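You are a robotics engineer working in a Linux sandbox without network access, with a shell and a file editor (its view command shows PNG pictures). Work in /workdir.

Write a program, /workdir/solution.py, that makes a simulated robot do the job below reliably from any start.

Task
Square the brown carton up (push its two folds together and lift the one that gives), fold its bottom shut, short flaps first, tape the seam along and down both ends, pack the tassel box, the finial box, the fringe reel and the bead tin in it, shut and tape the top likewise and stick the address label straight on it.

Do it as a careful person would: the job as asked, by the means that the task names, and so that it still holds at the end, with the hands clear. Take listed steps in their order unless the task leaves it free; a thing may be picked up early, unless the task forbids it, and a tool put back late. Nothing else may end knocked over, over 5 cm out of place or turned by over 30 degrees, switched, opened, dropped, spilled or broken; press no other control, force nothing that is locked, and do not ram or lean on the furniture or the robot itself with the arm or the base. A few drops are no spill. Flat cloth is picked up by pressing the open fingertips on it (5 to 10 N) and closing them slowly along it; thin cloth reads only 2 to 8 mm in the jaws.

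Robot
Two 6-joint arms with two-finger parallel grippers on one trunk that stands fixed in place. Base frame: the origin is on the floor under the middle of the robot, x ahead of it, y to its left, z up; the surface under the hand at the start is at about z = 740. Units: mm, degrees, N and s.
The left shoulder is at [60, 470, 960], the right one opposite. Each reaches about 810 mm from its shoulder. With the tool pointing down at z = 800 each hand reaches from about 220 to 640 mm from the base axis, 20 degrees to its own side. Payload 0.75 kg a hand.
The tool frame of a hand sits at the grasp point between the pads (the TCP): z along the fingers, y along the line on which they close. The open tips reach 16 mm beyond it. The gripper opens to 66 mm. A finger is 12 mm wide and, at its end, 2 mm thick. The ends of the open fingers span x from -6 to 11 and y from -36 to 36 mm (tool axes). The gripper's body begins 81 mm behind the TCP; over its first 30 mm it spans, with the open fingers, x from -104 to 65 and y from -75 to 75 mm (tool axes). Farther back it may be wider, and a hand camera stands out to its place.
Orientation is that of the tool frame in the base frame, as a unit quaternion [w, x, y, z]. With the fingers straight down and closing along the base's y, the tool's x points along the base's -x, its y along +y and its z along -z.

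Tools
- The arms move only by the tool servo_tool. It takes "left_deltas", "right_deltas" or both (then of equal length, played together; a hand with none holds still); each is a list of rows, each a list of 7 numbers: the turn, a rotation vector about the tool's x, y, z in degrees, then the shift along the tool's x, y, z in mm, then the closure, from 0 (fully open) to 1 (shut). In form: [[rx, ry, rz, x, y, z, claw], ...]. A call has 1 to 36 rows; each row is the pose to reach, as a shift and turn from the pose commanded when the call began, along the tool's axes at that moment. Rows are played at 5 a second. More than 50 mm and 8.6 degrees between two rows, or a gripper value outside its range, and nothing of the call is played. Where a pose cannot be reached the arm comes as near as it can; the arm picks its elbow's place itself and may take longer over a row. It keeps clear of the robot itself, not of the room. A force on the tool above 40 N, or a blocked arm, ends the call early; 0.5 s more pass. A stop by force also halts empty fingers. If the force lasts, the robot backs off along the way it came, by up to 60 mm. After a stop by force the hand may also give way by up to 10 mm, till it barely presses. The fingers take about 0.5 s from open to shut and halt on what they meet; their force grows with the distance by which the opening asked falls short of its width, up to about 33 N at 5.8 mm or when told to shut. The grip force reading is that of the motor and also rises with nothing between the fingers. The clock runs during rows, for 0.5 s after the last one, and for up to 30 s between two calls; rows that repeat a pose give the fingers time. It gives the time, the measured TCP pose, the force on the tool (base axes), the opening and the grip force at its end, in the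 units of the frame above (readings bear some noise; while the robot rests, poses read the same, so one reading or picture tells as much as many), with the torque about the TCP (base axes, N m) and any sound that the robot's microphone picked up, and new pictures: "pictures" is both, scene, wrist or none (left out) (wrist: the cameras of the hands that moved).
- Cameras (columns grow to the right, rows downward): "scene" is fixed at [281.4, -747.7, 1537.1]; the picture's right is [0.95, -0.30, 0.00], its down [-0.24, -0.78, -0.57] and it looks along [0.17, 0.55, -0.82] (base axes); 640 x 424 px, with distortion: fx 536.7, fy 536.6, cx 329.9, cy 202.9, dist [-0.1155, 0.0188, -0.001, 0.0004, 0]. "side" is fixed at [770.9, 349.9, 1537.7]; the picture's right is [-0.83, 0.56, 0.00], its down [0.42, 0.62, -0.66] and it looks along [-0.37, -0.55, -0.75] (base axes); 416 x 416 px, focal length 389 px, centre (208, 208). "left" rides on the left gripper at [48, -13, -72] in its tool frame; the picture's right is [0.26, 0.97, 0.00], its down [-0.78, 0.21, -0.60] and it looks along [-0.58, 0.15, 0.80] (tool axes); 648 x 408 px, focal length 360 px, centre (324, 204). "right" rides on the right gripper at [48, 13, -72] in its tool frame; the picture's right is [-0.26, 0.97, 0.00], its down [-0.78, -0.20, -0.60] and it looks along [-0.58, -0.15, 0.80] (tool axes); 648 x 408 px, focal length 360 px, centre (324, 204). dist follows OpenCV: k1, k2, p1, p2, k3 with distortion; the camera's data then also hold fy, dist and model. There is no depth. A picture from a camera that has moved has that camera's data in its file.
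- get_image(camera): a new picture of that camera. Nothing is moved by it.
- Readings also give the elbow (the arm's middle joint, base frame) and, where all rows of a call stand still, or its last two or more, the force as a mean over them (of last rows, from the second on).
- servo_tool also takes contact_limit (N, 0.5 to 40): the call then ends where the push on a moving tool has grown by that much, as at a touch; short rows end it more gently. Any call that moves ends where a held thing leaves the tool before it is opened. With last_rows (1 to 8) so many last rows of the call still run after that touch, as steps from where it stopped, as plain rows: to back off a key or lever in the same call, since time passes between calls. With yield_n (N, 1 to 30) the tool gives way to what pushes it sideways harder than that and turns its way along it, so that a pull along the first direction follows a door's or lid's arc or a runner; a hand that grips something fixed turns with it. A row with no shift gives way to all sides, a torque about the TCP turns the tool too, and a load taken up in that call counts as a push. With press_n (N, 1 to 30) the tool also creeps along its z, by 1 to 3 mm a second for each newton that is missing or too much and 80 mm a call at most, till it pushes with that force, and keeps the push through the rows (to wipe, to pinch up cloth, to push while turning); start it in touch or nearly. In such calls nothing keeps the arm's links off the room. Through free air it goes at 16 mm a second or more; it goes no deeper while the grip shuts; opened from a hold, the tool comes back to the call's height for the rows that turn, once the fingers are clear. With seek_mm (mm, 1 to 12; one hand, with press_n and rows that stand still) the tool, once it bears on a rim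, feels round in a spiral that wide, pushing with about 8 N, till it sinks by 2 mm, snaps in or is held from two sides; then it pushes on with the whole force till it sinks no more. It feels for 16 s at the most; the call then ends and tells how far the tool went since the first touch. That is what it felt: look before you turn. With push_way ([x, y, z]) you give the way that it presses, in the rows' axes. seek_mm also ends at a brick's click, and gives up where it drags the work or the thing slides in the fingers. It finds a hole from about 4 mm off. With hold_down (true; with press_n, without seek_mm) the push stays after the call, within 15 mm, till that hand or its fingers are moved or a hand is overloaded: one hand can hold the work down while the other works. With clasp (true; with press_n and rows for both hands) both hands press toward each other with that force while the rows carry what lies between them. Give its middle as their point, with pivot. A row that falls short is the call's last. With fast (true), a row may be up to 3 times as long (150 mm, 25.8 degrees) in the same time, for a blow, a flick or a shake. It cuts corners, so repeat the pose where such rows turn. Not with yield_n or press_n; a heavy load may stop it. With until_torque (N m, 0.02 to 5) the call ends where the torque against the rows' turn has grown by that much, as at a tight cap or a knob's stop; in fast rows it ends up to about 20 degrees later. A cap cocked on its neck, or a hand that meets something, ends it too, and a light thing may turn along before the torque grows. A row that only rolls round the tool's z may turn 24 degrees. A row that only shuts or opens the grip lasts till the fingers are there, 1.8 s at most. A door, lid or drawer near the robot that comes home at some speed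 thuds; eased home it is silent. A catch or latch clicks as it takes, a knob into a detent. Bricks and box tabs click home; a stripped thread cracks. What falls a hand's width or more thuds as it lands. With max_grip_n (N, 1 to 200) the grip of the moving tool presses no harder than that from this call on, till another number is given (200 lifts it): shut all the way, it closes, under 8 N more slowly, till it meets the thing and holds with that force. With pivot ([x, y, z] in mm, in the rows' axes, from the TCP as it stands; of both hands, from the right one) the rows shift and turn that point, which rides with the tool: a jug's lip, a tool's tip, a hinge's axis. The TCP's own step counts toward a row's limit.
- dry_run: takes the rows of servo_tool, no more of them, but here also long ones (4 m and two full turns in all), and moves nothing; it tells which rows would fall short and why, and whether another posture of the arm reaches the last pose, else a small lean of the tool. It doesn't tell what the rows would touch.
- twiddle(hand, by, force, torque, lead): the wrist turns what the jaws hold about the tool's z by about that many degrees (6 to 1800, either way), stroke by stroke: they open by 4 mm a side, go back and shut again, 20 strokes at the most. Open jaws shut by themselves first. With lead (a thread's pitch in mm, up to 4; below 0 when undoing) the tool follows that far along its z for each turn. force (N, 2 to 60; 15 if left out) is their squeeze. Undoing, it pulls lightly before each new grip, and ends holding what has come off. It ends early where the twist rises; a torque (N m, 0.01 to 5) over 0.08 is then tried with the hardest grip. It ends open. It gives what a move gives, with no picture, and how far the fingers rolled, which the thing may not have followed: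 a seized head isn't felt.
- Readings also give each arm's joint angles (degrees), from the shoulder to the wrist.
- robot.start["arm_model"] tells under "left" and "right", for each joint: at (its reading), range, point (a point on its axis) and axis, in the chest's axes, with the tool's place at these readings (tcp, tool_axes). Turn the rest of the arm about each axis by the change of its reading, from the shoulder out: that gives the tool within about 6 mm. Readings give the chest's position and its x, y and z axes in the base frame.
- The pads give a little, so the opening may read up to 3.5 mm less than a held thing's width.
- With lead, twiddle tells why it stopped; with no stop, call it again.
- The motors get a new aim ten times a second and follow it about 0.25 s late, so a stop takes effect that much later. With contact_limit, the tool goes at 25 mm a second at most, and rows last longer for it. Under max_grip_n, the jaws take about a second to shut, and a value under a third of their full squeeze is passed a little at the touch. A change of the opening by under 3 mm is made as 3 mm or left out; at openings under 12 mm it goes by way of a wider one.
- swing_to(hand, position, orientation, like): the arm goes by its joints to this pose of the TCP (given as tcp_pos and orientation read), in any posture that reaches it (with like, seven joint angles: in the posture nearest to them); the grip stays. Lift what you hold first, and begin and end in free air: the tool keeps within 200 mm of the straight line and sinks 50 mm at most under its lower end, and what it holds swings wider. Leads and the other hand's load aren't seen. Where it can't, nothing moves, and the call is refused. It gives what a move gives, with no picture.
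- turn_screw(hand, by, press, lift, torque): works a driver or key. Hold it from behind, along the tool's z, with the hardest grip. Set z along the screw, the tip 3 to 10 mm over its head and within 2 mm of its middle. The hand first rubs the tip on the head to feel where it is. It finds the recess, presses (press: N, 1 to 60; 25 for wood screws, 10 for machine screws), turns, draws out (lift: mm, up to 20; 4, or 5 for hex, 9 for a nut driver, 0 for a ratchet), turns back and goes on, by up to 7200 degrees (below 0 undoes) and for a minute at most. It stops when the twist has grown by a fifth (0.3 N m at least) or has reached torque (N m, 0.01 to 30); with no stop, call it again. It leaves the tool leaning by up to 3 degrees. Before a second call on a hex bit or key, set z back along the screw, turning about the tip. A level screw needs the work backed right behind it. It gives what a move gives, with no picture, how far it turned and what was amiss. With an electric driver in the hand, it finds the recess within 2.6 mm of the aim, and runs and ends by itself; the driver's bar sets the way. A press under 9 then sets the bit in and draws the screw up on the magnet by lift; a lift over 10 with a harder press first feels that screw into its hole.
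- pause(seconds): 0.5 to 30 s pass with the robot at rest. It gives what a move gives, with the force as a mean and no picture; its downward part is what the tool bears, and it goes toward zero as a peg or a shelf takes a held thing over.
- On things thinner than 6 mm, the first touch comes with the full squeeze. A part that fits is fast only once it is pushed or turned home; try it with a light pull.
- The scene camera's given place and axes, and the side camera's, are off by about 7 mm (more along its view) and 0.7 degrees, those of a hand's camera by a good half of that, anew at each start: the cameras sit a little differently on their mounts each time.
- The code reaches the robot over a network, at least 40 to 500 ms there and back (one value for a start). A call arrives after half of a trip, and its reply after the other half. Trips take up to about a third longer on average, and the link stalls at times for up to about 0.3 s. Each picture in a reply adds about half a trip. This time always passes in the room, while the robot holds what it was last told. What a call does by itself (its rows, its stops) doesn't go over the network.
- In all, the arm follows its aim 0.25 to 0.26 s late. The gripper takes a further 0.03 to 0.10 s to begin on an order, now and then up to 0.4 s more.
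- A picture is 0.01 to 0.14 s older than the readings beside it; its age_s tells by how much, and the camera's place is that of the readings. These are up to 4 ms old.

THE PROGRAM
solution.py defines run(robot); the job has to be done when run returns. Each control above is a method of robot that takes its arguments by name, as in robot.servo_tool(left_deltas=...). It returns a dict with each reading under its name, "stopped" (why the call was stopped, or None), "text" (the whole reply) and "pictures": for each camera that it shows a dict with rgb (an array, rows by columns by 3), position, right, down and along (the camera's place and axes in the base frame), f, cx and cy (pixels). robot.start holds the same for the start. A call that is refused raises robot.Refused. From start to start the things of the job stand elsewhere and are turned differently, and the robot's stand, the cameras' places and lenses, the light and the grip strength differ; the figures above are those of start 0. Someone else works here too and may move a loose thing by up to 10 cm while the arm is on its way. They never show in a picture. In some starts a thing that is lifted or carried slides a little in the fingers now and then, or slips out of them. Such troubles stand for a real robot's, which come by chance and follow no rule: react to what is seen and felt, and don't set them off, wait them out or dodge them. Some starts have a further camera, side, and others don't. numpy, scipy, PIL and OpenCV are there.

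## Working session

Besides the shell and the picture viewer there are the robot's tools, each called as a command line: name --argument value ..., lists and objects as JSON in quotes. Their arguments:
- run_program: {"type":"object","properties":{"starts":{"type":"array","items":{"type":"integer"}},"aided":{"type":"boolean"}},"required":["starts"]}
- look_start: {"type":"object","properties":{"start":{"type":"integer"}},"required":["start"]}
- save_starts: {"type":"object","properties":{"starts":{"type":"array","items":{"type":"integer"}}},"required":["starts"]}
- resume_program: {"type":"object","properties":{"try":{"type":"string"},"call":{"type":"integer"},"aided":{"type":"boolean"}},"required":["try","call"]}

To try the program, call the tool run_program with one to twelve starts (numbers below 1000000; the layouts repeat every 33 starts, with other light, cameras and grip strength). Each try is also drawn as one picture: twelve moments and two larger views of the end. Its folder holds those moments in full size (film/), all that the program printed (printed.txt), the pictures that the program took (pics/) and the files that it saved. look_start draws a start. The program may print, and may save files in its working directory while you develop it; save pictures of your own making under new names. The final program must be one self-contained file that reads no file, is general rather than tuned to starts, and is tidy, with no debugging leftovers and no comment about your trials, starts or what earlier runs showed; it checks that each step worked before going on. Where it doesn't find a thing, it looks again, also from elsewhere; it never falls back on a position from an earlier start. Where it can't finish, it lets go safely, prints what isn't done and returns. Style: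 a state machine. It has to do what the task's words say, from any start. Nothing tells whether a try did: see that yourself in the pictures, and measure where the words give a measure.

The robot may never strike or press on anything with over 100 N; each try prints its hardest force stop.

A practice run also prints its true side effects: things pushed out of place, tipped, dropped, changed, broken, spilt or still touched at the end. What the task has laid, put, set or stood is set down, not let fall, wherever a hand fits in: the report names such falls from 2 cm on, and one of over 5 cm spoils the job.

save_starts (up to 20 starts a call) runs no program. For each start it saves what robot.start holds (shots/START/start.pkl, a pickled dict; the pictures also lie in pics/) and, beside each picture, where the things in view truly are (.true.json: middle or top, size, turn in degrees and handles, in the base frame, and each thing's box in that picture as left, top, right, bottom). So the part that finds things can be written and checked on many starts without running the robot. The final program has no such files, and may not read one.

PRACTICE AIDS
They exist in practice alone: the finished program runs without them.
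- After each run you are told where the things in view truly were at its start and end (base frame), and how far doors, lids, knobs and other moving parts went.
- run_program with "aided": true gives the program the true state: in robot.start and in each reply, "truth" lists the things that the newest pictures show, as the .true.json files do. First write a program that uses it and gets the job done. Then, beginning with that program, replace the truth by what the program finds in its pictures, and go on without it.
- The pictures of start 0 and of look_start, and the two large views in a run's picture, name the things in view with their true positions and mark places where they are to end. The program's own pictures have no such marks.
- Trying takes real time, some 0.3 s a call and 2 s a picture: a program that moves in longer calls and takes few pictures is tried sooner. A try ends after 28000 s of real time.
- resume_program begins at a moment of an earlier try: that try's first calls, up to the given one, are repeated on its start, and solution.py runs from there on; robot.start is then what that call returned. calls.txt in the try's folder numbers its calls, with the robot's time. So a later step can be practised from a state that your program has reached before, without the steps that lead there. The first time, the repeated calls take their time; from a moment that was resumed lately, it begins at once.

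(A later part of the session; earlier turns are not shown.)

```bash
cd /workdir && ls && wc -l src/*.py && cat mk.sh
```

```text
__pycache__
dev
dry.py
dryall.sh
lg.sh
lib
mk.sh
mont.py
mv.py
pics
runs
sh.sh
shots
solution.py
src
start0
truth.py
v
zoom.py
   145 src/10_geometry.py
   380 src/20_arms.py
   292 src/30_seeing.py
    82 src/35_things.py
    79 src/38_survey.py
    63 src/39_scene.py
   233 src/40_carton.py
   123 src/50_tape.py
   120 src/60_goods.py
    66 src/70_label.py
   117 src/80_places.py
   378 src/85_job.py
  2078 total
#!/bin/bash
# mk.sh ['python line' | file].. : solution.py = sources + dev wrapper + extras
cd /workdir; (for f in src/[1-8]*.py dev/dev.py; do cat $f; echo; echo; done; for x in "$@"; do if [ -f "$x" ]; then cat "$x"; else echo "$x"; fi; done) > solution.py; python3 -m py_compile solution.py
```

```bash
cd /workdir && cat src/85_job.py && cat dev/dev.py
```

```text
# ---------------------------------------------------------------- the job

FOLD_PUSH = 17.0  # N at the first try
STARTED = 10.0  # degrees between the walls, from which a light push opens them further
SQUARED = 60.0  # degrees between the walls, from which the clasp does the rest
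TRIES = 4  # at a step
MOST_TROUBLES = 12


class Job:
    """A state machine. A state acts, checks and names the next state; after a trouble it comes again."""

    def __init__(self, link):
        self.robot = Robot(link)
        self.scene = Scene(self.robot)
        self.table = self.plan = self.gun_home = self.hold = self.picked_at = None
        self.doubts = []  # the looks that the carton may have since it was handled
        self.shots = []  # the last pictures of it
        self.packed, self.gun_out = [], False
        self.tries = Counter()
        self.begin("bottom")

    def begin(self, end):
        self.end = end  # of the carton, which is to be closed next
        self.short, self.rests = 0, dict.fromkeys(HANDS, 0)  # the angles of its short flaps and of each hand's long one
        self.level = False  # the short flaps are taken to lie low enough for the long ones

    def run(self):
        state, troubles = self.survey, 0
        try:
            while state:
                try:
                    state = state()
                except Trouble as why:
                    print(f"{state.__name__}: {why}")
                    troubles += 1
                    if troubles > MOST_TROUBLES:
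                        raise GiveUp("too much has gone wrong")
                    self.recover()
        except GiveUp as why:
            print(f"Not done: the job from the step '{state.__name__}' at the carton's {self.end} on ({why}).")
            self.withdraw()

    def attempt(self, step, most=TRIES):
        self.tries[step, self.end] += 1
        if self.tries[step, self.end] > most:
            raise GiveUp(f"cannot {step}")
        return self.tries[step, self.end]

    def recover(self):
        """Backs both hands out of whatever they were doing."""
        robot = self.robot
        with suppress(Trouble):
            robot.move({name: Way(arm.pose @ Pose((0, 0, -20))) for name, arm in robot.arms.items()}, speed=60)
        for arm in robot.arms.values():
            with suppress(Trouble):
                robot.go(arm, *(arm.hover(arm.goal, share * min(1000 - arm.pose.p[2], 200)) for share in (0.3, 0.6, 1)), speed=100)
                robot.swing(arm, arm.read)

    def withdraw(self):
        """Puts down what is held and takes the hands away."""
        self.recover()
        with suppress(Trouble):
            if self.holding():
                self.set_aside()
            if self.holding_gun():
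                self.lay_gun_down()
        for arm in self.robot.arms.values():
            with suppress(Trouble):
                if not arm.held:
                    stand_by(self.robot, arm)

    # The carton

    def carton(self):
        """The carton; the free hands look at it anew if it has been handled."""
        if self.doubts:
            robot, middle = self.robot, np.vstack(self.scene["carton"].parts()).mean(0)
            self.shots = look_from(robot, **{name: carton_view(robot, arm, middle) for name, arm in robot.arms.items() if not arm.busy})
            if not self.scene.see("carton", self.shots, self.doubts):
                self.shots = self.scene.search("carton", self.doubts)
            self.doubts = []
        return self.scene["carton"]

    def expect(self, place, *looks):
        self.scene.note("carton", Thing(looks[0], *place[:3]))
        self.doubts = list(looks)

    def standing(self, shut=False):
        """The standing carton's look, with the long flaps shut or at rest."""
        return standing_look(self.end, self.short, *((90, 90) if shut else self.rests.values()))

    def stance(self):
        carton = self.carton()
        return stance_of(carton.look.up, *carton.values[:4])

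    def is_at(self, place, within):
        return (np.abs(self.carton().values[:3] - place) <= within).all()

    def is_shut(self):
        seam = seam_of(self.stance())
        shut = is_shut(self.shots[-1], seam)
        self.scene.see("carton", self.shots, [self.standing(shut)])
        return shut

    def bring_to(self, place, within=(14, 14, 6)):
        """Slides the standing carton to a place."""
        while not self.is_at(place, within):
            self.attempt("slide the carton", 10)
            look, start = self.carton().look, self.stance()
            self.doubts = [look]
            slide_carton(self.robot, start, stance_of(self.end, *place))
            self.expect(place, look)

    # The goods

    def holding(self):
        return self.hold is not None and self.hold.arm.held > 0 and not self.holding_gun()

    def fetch(self, name):
        def hover(place):
            self.hold = hold_for(self.robot, name, place)
            stand_by(self.robot, self.robot.other(self.hold.arm))
            self.hold.hover(place)
            return self.hold.arm

        if not self.holding():
            self.picked_at = self.scene.approach(name, hover)
            self.hold.pick(self.picked_at)

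    @contextmanager
    def carrying(self):
        """The good that is held is no thing on the table, unless it slips: then it is taken to lie under the hand."""
        name, look = self.hold.name, LOOKS[self.hold.name]
        self.scene.forget(name)
        try:
            yield
        except Slip:
            self.scene.note(name, Thing(look, *self.hold.arm.pose.p[:2], self.picked_at.yaw))
            raise

    def set_aside(self):
        """Puts the good that is held where the work leaves it alone, or back if that place is taken.

        The right hand only hands it on.
        """
        hold = self.hold
        place = on_table(*self.plan.parking(hold.name, self.picked_at.p, self.table, hold.arm))
        with self.carrying():
            if not hold.put(place):
                place = self.picked_at
                if not hold.put(place):
                    raise Trouble(f"no place for the {hold.name}")
        self.scene.note(hold.name, Thing(LOOKS[hold.name], *place.p[:2], place.yaw))
        if place is self.picked_at:
            self.scene.confirm([name for name in GOODS if name not in self.packed])

    # The tape gun

    def holding_gun(self):
        return self.robot.right.held == HANDLE_WIDTH

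    def fetch_gun(self):
        robot, scene = self.robot, self.scene
        gun = scene.approach("tape gun", lambda place: hover_over_gun(robot, place))
        self.gun_home, self.gun_out = self.gun_home or scene["tape gun"], True
        grip = take_gun(robot, gun)
        scene.forget("tape gun")
        return grip

    def lay_gun_down(self):
        self.scene.forget("tape gun")
        return_gun(self.robot, self.gun_home.place)
        self.scene.note("tape gun", self.gun_home)
        self.gun_out = False

    # The states

    def survey(self):
        self.attempt("make out the things on the table", 2)
        robot, scene = self.robot, self.scene
        for arm in robot.arms.values():
            robot.swing(arm, arm.read)
        shots = look_round(robot)
        for name, thing in calibrate(shots, list(robot.arms.values())).items():
            scene.note(name, thing)
        for name in LOOKS:
            if name not in scene.things:
                scene.search(name)
        self.table = table_in(shots, scene.things.values())
        return self.make_room

    def make_room(self):
        """Sets aside the goods that are in the way."""
        self.carton()
        self.plan = plan = Plan(self.scene)
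        plan.choose_opening()
        if not self.holding() and not plan.in_the_way():
            self.scene.confirm(GOODS)
        names = [name for name in plan.in_the_way() if self.tries[f"set the {name} aside", self.end] < TRIES]
        if not self.holding() and not names:
            return self.draw_near
        name = self.hold.name if self.holding() else names[0]
        self.attempt(f"set the {name} aside", 2 * TRIES)
        self.fetch(name)
        self.set_aside()
        return self.make_room

    def draw_near(self):
        """Draws the flat carton to where both hands can open it."""
        if self.doubts:
            return self.make_room
        carton, plan = self.carton(), self.plan
        if not plan.drag or self.tries["drag the carton", self.end] == TRIES:
            return self.square_up
        self.attempt("drag the carton")
        self.doubts = [carton.look]
        drag_carton(self.robot, carton.values[:3], plan.drag)
        self.expect(plan.opening, lying_look(FLAT, 1))
        return self.draw_near

    def square_up(self):
        carton = self.carton()
        wall = carton.values[3]
        if wall > SQUARED:
            return self.stand_up
        if wall < STARTED:
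            tries = self.attempt("make the folds give", 6)
            self.doubts = looks = [lying_look(angle, 8) for angle in (20, 4)]
            start_folds(self.robot, carton.place, max(wall, FLAT), min(FOLD_PUSH + 4 * (tries - 1), 32))
        else:
            self.attempt("square the carton up")
            self.doubts = looks = [lying_look(angle, 10) for angle in (74, 45, 20)]
            square_carton(self.robot, carton.place, wall)
        self.expect(carton.values, *looks)
        return self.square_up

    def stand_up(self):
        """The clasp also makes the carton truly square."""
        carton = self.carton()
        slant = abs(carton.values[3] - 90)
        if carton.look.up == "bottom" and slant < 10 and self.is_at(STANDING_PLACE, (25, 25, 12)):
            return self.fold_short
        if carton.look.up == "side" and carton.values[3] < SQUARED:
            return self.square_up
        self.attempt("stand the carton on its top", 6)
        start = self.stance()
        self.doubts = looks = [self.standing(), lying_look(74, 10)]
        turn_carton(self.robot, start, stance_of("bottom", *STANDING_PLACE), (0, 180), (20, -15), 25 + 55 * np.tan(np.radians(slant)))
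        self.expect(STANDING_PLACE, *looks)
        return self.stand_up

    def fold_short(self):
        self.attempt("fold the short flaps")
        limp = self.end == "bottom" and not self.short
        if not limp:
            self.bring_to(STANDING_PLACE if self.end == "bottom" else PACKING_PLACE, (25, 25, 12))
        elif abs(self.carton().values[3] - 90) > 10 or not self.is_at(STANDING_PLACE, (25, 25, 12)):
            return self.stand_up
        place, seam = self.carton().values[:3], seam_of(self.stance())
        self.doubts = [self.standing(), *[standing_look("bottom", 0, 0, 0, 115)] * limp]
        if fold_short_flaps(self.robot, seam, limp):
            self.doubts[0] = standing_look(self.end, 90, 0, 0)
            if self.is_at(place, (25, 25, 12)):
                self.short, self.level = 90, True
                return self.fold_long
        return self.fold_short

    def fold_long(self):
        if not self.level and not any(self.rests.values()):
            return self.fold_short
        self.attempt("fold the long flaps", 6)
        if self.doubts:
            self.doubts = [self.standing()]
        self.bring_to(self.plan.closing)
        place, seam = self.carton().values, seam_of(self.stance())
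        self.doubts, self.level = [self.standing()], False
        fold_long_flaps(self.robot, seam, self.rests)
        self.expect(place, self.standing(shut=True), self.standing())
        return self.tape

    def tape(self):
        """The left hand holds the long flaps down till the tape does."""
        if not self.robot.left.busy:
            return self.put_gun_back
        self.attempt("tape the seam", 5)
        if not self.is_shut():
            raise Trouble("the long flaps are not shut")
        seam = seam_of(self.stance())
        self.doubts = [self.standing(shut=True), self.standing()]
        tape_seam(self.robot, seam, self.fetch_gun())
        return self.put_gun_back

    def put_gun_back(self):
        if self.gun_out:
            self.attempt("put the tape gun back", 6)
            stand_by(self.robot, self.robot.left)
            if not self.holding_gun():
                self.fetch_gun()
            self.lay_gun_down()
        self.doubts = [self.standing(shut=True), self.standing()]
        return self.check_tape

    def check_tape(self):
        if not self.is_shut():
            return self.fold_long
        if tape_share(self.shots, seam_of(self.stance())) == 1 or self.tries["tape the seam", self.end] > 2:
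            return self.turn_over if self.end == "bottom" else self.label
        self.bring_to(self.plan.closing)
        hold_down(self.robot, seam_of(self.stance()))
        self.doubts = [self.standing(shut=True)]
        return self.tape

    def turn_over(self):
        """The carton's outline is much the same whichever side is up, so the tape has to tell."""
        def tape_seen(look):
            return self.scene.see("carton", self.shots, [look]) and tape_share(self.shots, pose_of(self.stance()) @ BOTTOM_SEAM)

        place, looks = self.plan.turning, [standing_look("top", 0, 0, 0), lying_look(90, 2, 90), self.standing(shut=True)]
        if self.doubts:
            self.carton()
            self.scene.see("carton", self.shots, [max(looks, key=lambda look: min(tape_seen(look), 0.5))])
        if self.carton().look.up == "top":
            self.begin("top")
            return self.pack
        self.attempt("turn the carton over")
        if self.carton().look.up == "bottom":
            self.bring_to(place, (20, 20, 6))
        start, self.doubts = self.stance(), looks
        turn_carton(self.robot, start, stance_of("top", *place), range(-30, 31, 10), (0, 25))
        self.expect(place, *looks)
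        return self.turn_over

    def pack(self):
        for name in GOODS:
            if name not in self.packed:
                self.attempt(f"pack the {name}", 5)
                if self.holding() and not self.is_at(PACKING_PLACE, (15, 15, 8)):
                    self.set_aside()
                self.bring_to(PACKING_PLACE, (15, 15, 8))
                stance = self.stance()
                self.fetch(name)
                if not self.hold.fit_to_stow:
                    self.set_aside()
                    return self.pack
                self.doubts = [self.standing()]
                with self.carrying():
                    stow(self.robot, name, stance)
                self.packed.append(name)
                return self.pack
        return self.fold_short

    def label(self):
        robot, scene = self.robot, self.scene
        spot = seam_of(self.stance()) @ LABEL_SPOT
        label = scene.approach("label", lambda place: hover_over_label(robot, place)).shifted(LABEL[2] * UP)
        grip, ease = label_grip(robot, label, spot)
        aside = self.plan.closing - (0, 50, 0)
        if ease < 9 and self.carton().values[1] > aside[1] + 20 and self.plan.clearance(zones_at(aside, *CLOSING_ZONES)) > 5:
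            self.bring_to(aside)
            return self.label
        self.attempt("stick the label on", 3)
        self.doubts = [self.standing(shut=True)]
        take_label(robot, label, grip, spot)
        stick_label(robot, spot, grip)
        return self.check_label

    def check_label(self):
        spot = seam_of(self.stance()) @ LABEL_SPOT
        label = locate(self.shots, [sheet_look(spot.p[2])], (), (*spot.p[:2], spot.yaw))
        if label is None:
            return self.label
        print(f"The label is on, {abs(wrap(label.values[2] - spot.yaw, 90)):.0f} degrees askew.")
        return None


def run(robot):
    Job(robot).run()
# ---------------------------------------------------------------- dev wrapper (not part of the final program)
import pickle, glob, sys, traceback, builtins, time as _time
np.set_printoptions(precision=1,suppress=True,linewidth=200)
LOG=open('log.txt','a',buffering=1); REC=open('moves.pkl','ab',buffering=0)
def print(*a): builtins.print(f'[{SPY.n}]',*a,file=LOG)
TN={'label':'address label','carton':'brown carton','tape gun':'red tape gun',**{g:g for g in GOODS}}
STACK=[]; CFG=dict(fallback=False,stop=None,peek=True,calls=480,real=3600); T0=_time.time()
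class Spy:
    def __init__(s,r): s.r=r; s.start=r.start; s.Refused=r.Refused; s.n=s.moved=0; s.t=0; s.truth={}; s.when={}; s.see(r.start)
    def see(s,r):
        s.t=r.get('time',s.t)
        if r.get('pictures'):
            T={t['name']:t for t in r.get('truth',[])}; I=T.get('brown carton inside')
            if I and 'brown carton' not in T:
                x,y,z=I['top']; h=heading(I['yaw']+90)
                for z0,k,zf,tilt in ((828.5,45,742,0),(748,86.75,792,90),(921,-86.75,876,90)):
                    if abs(z-z0)<2.6: T['brown carton']=dict(centre=[x+k*h[0],y+k*h[1],zf],yaw=I['yaw'],tilt=tilt)
            for n,t in T.items(): s.truth[n]=t; s.when[n]=s.n
    def __getattr__(s,k):
        def f(**kw):
            s.n+=1
            if s.n>CFG['calls'] or _time.time()-T0>CFG['real']: print('LIMIT'); raise Stop
            try: r=getattr(s.r,k)(**kw)
            except s.Refused as e: print('   REFUSED',k,str(e)[:200]); raise
            s.see(r); s.last=r
            if k!='get_image': s.moved=s.n
            ex=[l for l in r['text'].split('\n') if not l.startswith(('time','left_','right_','chest','right joints','left joints','stops so far','taken'))]
            if ex: print('   !',STACK[-1:],[e[:150] for e in ex])
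            return r
        return f
    def fresh(s): return {n:t for n,t in s.truth.items() if s.when.get(n,1e9)>=s.moved}
def keyed(fn):
    f=globals()[fn]
    def g(*a):
        l=f(*a); l.key=(fn,*a); return l
    globals()[fn]=g
keyed('lying_look'); keyed('sheet_look'); keyed('standing_look')
for _n,_l in LOOKS.items(): _l.key=('LOOKS',_n)
def look_of(k): return LOOKS[k[1]] if k[0]=='LOOKS' else globals()[k[0]](*k[1:])
class Pk(pickle.Pickler):
    def persistent_id(s,o):
        if isinstance(o,Look): return ('look',o.key)
        if isinstance(o,Spy): return ('spy',)
        if isinstance(o,Shot): return ('none',)
        if isinstance(o,type) and globals().get(o.__name__) is o and o.__module__==Pose.__module__: return ('cls',o.__name__)
class Unpk(pickle.Unpickler):
    def persistent_load(s,k): return look_of(k[1]) if k[0]=='look' else SPY if k[0]=='spy' else None if k[0]=='none' else globals()[k[1]]
def true_carton(T):
    "(kind, x, y, yaw, wall, upper flaps by name)"
    F=T.get('brown carton')
    if not F: return None
    now={''.join(w[0] for w in n[13:].replace(' flap','').split()):t['now'] for n,t in T.items() if 'now' in t and n.startswith('brown')}
    wall=now.get('lw',now.get('rw',90)); yaw=wrap(F['yaw']+180-90)+90
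    if F['tilt']<20: return 'lying',*F['centre'][:2],yaw,wall,now
    if abs(F['tilt']-90)>15: return 'tilted',*F['centre'][:2],yaw,wall,now
    end='bottom' if F['centre'][2]>835 else 'top'; c,s=cos_sin(wall)
    p=on_table(*F['centre'][:2],yaw)((-c*85,(s*85+1.75)*(1 if end=='top' else -1),0))
    return end,*p[:2].round(1).tolist(),yaw,wall,now
def say_carton(T):
    c=true_carton(T)
    return '? '+str(T.get('brown carton left wall',{}).get('now')) if not c else f'{c[0]} {c[1]:.0f} {c[2]:.0f} {c[3]:.0f} z{T["brown carton"]["centre"][2]:.0f} t{T["brown carton"]["tilt"]} '+' '.join(f'{k}={v:.0f}' for k,v in sorted(c[5].items()) if k not in('bw','rw'))
def true_thing(name,T):
    if name=='carton':
        c=true_carton(T)
        if not c or c[0]=='tilted': return None
        if c[0]=='lying': t=Thing(lying_look(c[4],1),*c[1:4]); return t
        e=c[0][0]; f=[c[5].get(k+e,45) for k in 'flbr']; t=Thing(standing_look(c[0],(f[1]+f[3])/2,f[0],f[2]),*c[1:4]); return t
    u=T.get(TN[name])
    return u and Thing(LOOKS[name],*u['centre'][:2],wrap(u['yaw']+90*(name=='label')) if len(LOOKS[name].yaws)>1 else 0)
def off_truth(name,thing,T):
    u=true_thing(name,T)
    if not u or not thing: return u,None
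    d=thing.values[:3]-u.values[:3]-(T.get('gauge') or {}).get('d',0); d[2]=wrap(d[2],180 if 'box' in name else 360)
    return u,d
_snap=snap
def snap(robot,arm):
    shot=_snap(robot,arm); shot.n=SPY.n; o=robot.other(arm); p=dict(SPY.last['pictures'][arm.name]); p.pop('rgb')
    pickle.dump(('shot',SPY.n,arm.name,arm.read,arm.errors.copy(),p,o.balls(o.read),SPY.fresh()),REC); return shot
_see=Scene.see
def see(s,name,shots,looks=None):
    exp=s[name].values.copy() if name in s.things else None; t0=_time.process_time()
    pickle.dump(('see',SPY.n,name,[h.n for h in shots],[l.key for l in looks or [LOOKS[name]]],exp,{n:(t.look.key,t.values.copy()) for n,t in s.things.items() if n!=name}),REC)
    ok=_see(s,name,shots,looks); T=SPY.fresh(); u,d=off_truth(name,s[name] if ok else None,T)
    print(f'   see {name}',s[name].values if ok else 'NOT FOUND','off',d,f'cpu{_time.process_time()-t0:.1f}',say_carton(T) if name=='carton' else '')
    if u and (d is None or np.abs(d).max()>9 or len(u.values)!=len(s[name].values)):
        print('   VISION FAIL',name,u.values)
        if CFG['fallback']: s.note(name,u); return True
    return ok
Scene.see=see
_calibrate=calibrate
def calibrate(shots,arms):
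    t0=_time.process_time(); seen=_calibrate(shots,arms)
    print(f'   calibrated cpu{_time.process_time()-t0:.0f}',{n:off_truth(n,t,SPY.truth)[1] for n,t in seen.items()}); pickle.dump({**{TN[n]:dict(centre=list(t.values[:2]),yaw=t.values[2]-{'carton':180,'label':90}.get(n,0)) for n,t in seen.items()},**SPY.truth},open('truth0.pkl','wb'))
    if 'brown carton' in SPY.truth: SPY.truth['gauge']=dict(d=off_truth('carton',seen['carton'],SPY.truth)[1])
    return seen
_move=Robot.move
def move(s,*legs,**kw):
    n0=SPY.n
    try: return _move(s,*legs,**kw)
    finally: pickle.dump(('move',SPY.n,tuple(STACK),sys._getframe(1).f_lineno,{h:dict(tip=a.pose((0,0,TIP)),goal=a.goal,lag=a.pose(a.point)-a.aimed(a.point),turn=rotvec_of(a.pose.R@a.aimed.R.T),F=a.force,push=a.push,gap=a.gap,q=a.read) for h,a in s.arms.items()}),REC)
Robot.move=move
def peek(tag):
    if CFG['peek']:
        for c in ('scene','side'):
            if c in SPY.start.get('pictures',{}) or CFG.get('side'): SPY.get_image(camera=c)
        print(f'   after {tag}:',say_carton(SPY.fresh()))
def traced(owner,fn,look=False):
    f=getattr(owner,fn) if owner else globals()[fn]
    def g(*a,**k):
        STACK.append(fn)
        try: return f(*a,**k)
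        finally:
            STACK.pop()
            if look: peek(fn)
    setattr(owner,fn,g) if owner else globals().__setitem__(fn,g)
for _f in 'drag_carton start_folds square_carton turn_carton slide_carton fold_short_flaps fold_long_flaps tape_seam stow take_label stick_label'.split(): traced(None,_f,True)
def with_shot(fn,opening):
    f=globals()[fn]
    def g(robot,*a):
        r=f(robot,*a)
        if CFG['peek']:
            if opening: robot.set_gap(robot.left,OPENING)
            snap(robot,robot.right); snap(robot,robot.left); print('   extra shot after',fn)
        return r
    globals()[fn]=g
with_shot('take_label',0)
for _f in 'take_gun return_gun hover_over_gun look_from hold_down'.split(): traced(None,_f)
for _f in 'hover pick put'.split(): traced(Hold,_f)
class Stop(Exception): pass
def told(fn):
    f=globals()[fn]
    def g(*a):
        r=f(*a); print('   ',fn,r); return r
    globals()[fn]=g
told('is_shut'); told('tape_share'); told('fold_short_flaps')
def stated(name):
    f=getattr(Job,name)
    def g(s):
        print(f'== {name} {s.end} t={SPY.t:.0f}')
        if CFG['stop']==(name,s.end): raise Stop
        Pk(open(f'ck{SPY.n}.pkl','wb')).dump((s,name,SPY.n,SPY.truth,SPY.when)); builtins.print(SPY.n,SPY.t,name,file=open('ck.txt','a'))
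        return f(s)
    g.__name__=name; setattr(Job,name,g)
_names=[n for n in Job.__dict__]
for _n in _names[_names.index('survey'):]:
    if callable(getattr(Job,_n)) and not _n.startswith('_'): stated(_n)
def run(robot):
    global SPY
    SPY=Spy(robot)
    try:
        if robot.start.get('time',1)>0.5:
            C=[]
            for l in open('/workdir/dev/resume.txt'):
                r,n=l.split(); C+=[(abs(float(x.split()[1])-SPY.t),r,n) for x in open(f'/workdir/runs/{r}/ck.txt') if x.split()[0]==n]
            _,r,n=min(C); CFG['side']=bool(glob.glob(f'/workdir/runs/{r}/pics/*side.png'))
            job,name,SPY.n,SPY.truth,SPY.when=Unpk(open(f'/workdir/runs/{r}/ck{n}.pkl','rb')).load(); print('resumed',r,n)
            for k,v in Job(type('L',(),{'start':pickle.load(open('/workdir/shots/0/start.pkl','rb'))})).__dict__.items(): job.__dict__.setdefault(k,v)
            if 'experiment' in globals(): return experiment(job)
            if CFG.get('relook'): job.doubts=job.doubts or [job.scene['carton'].look]
            job.survey=getattr(job,CFG.get('state',name))
        else: job=Job(SPY)
        job.run()
        print(f'END t={SPY.t:.0f}',say_carton(SPY.truth))
    except Stop: print('STOPPED')
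    except Exception: print('CRASH',traceback.format_exc()[-900:])
```

```bash
cd /workdir && ./mk.sh && ls -la solution.py
```

```text
-rw-r--r-- 1 agent agent 109961 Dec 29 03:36 solution.py
```

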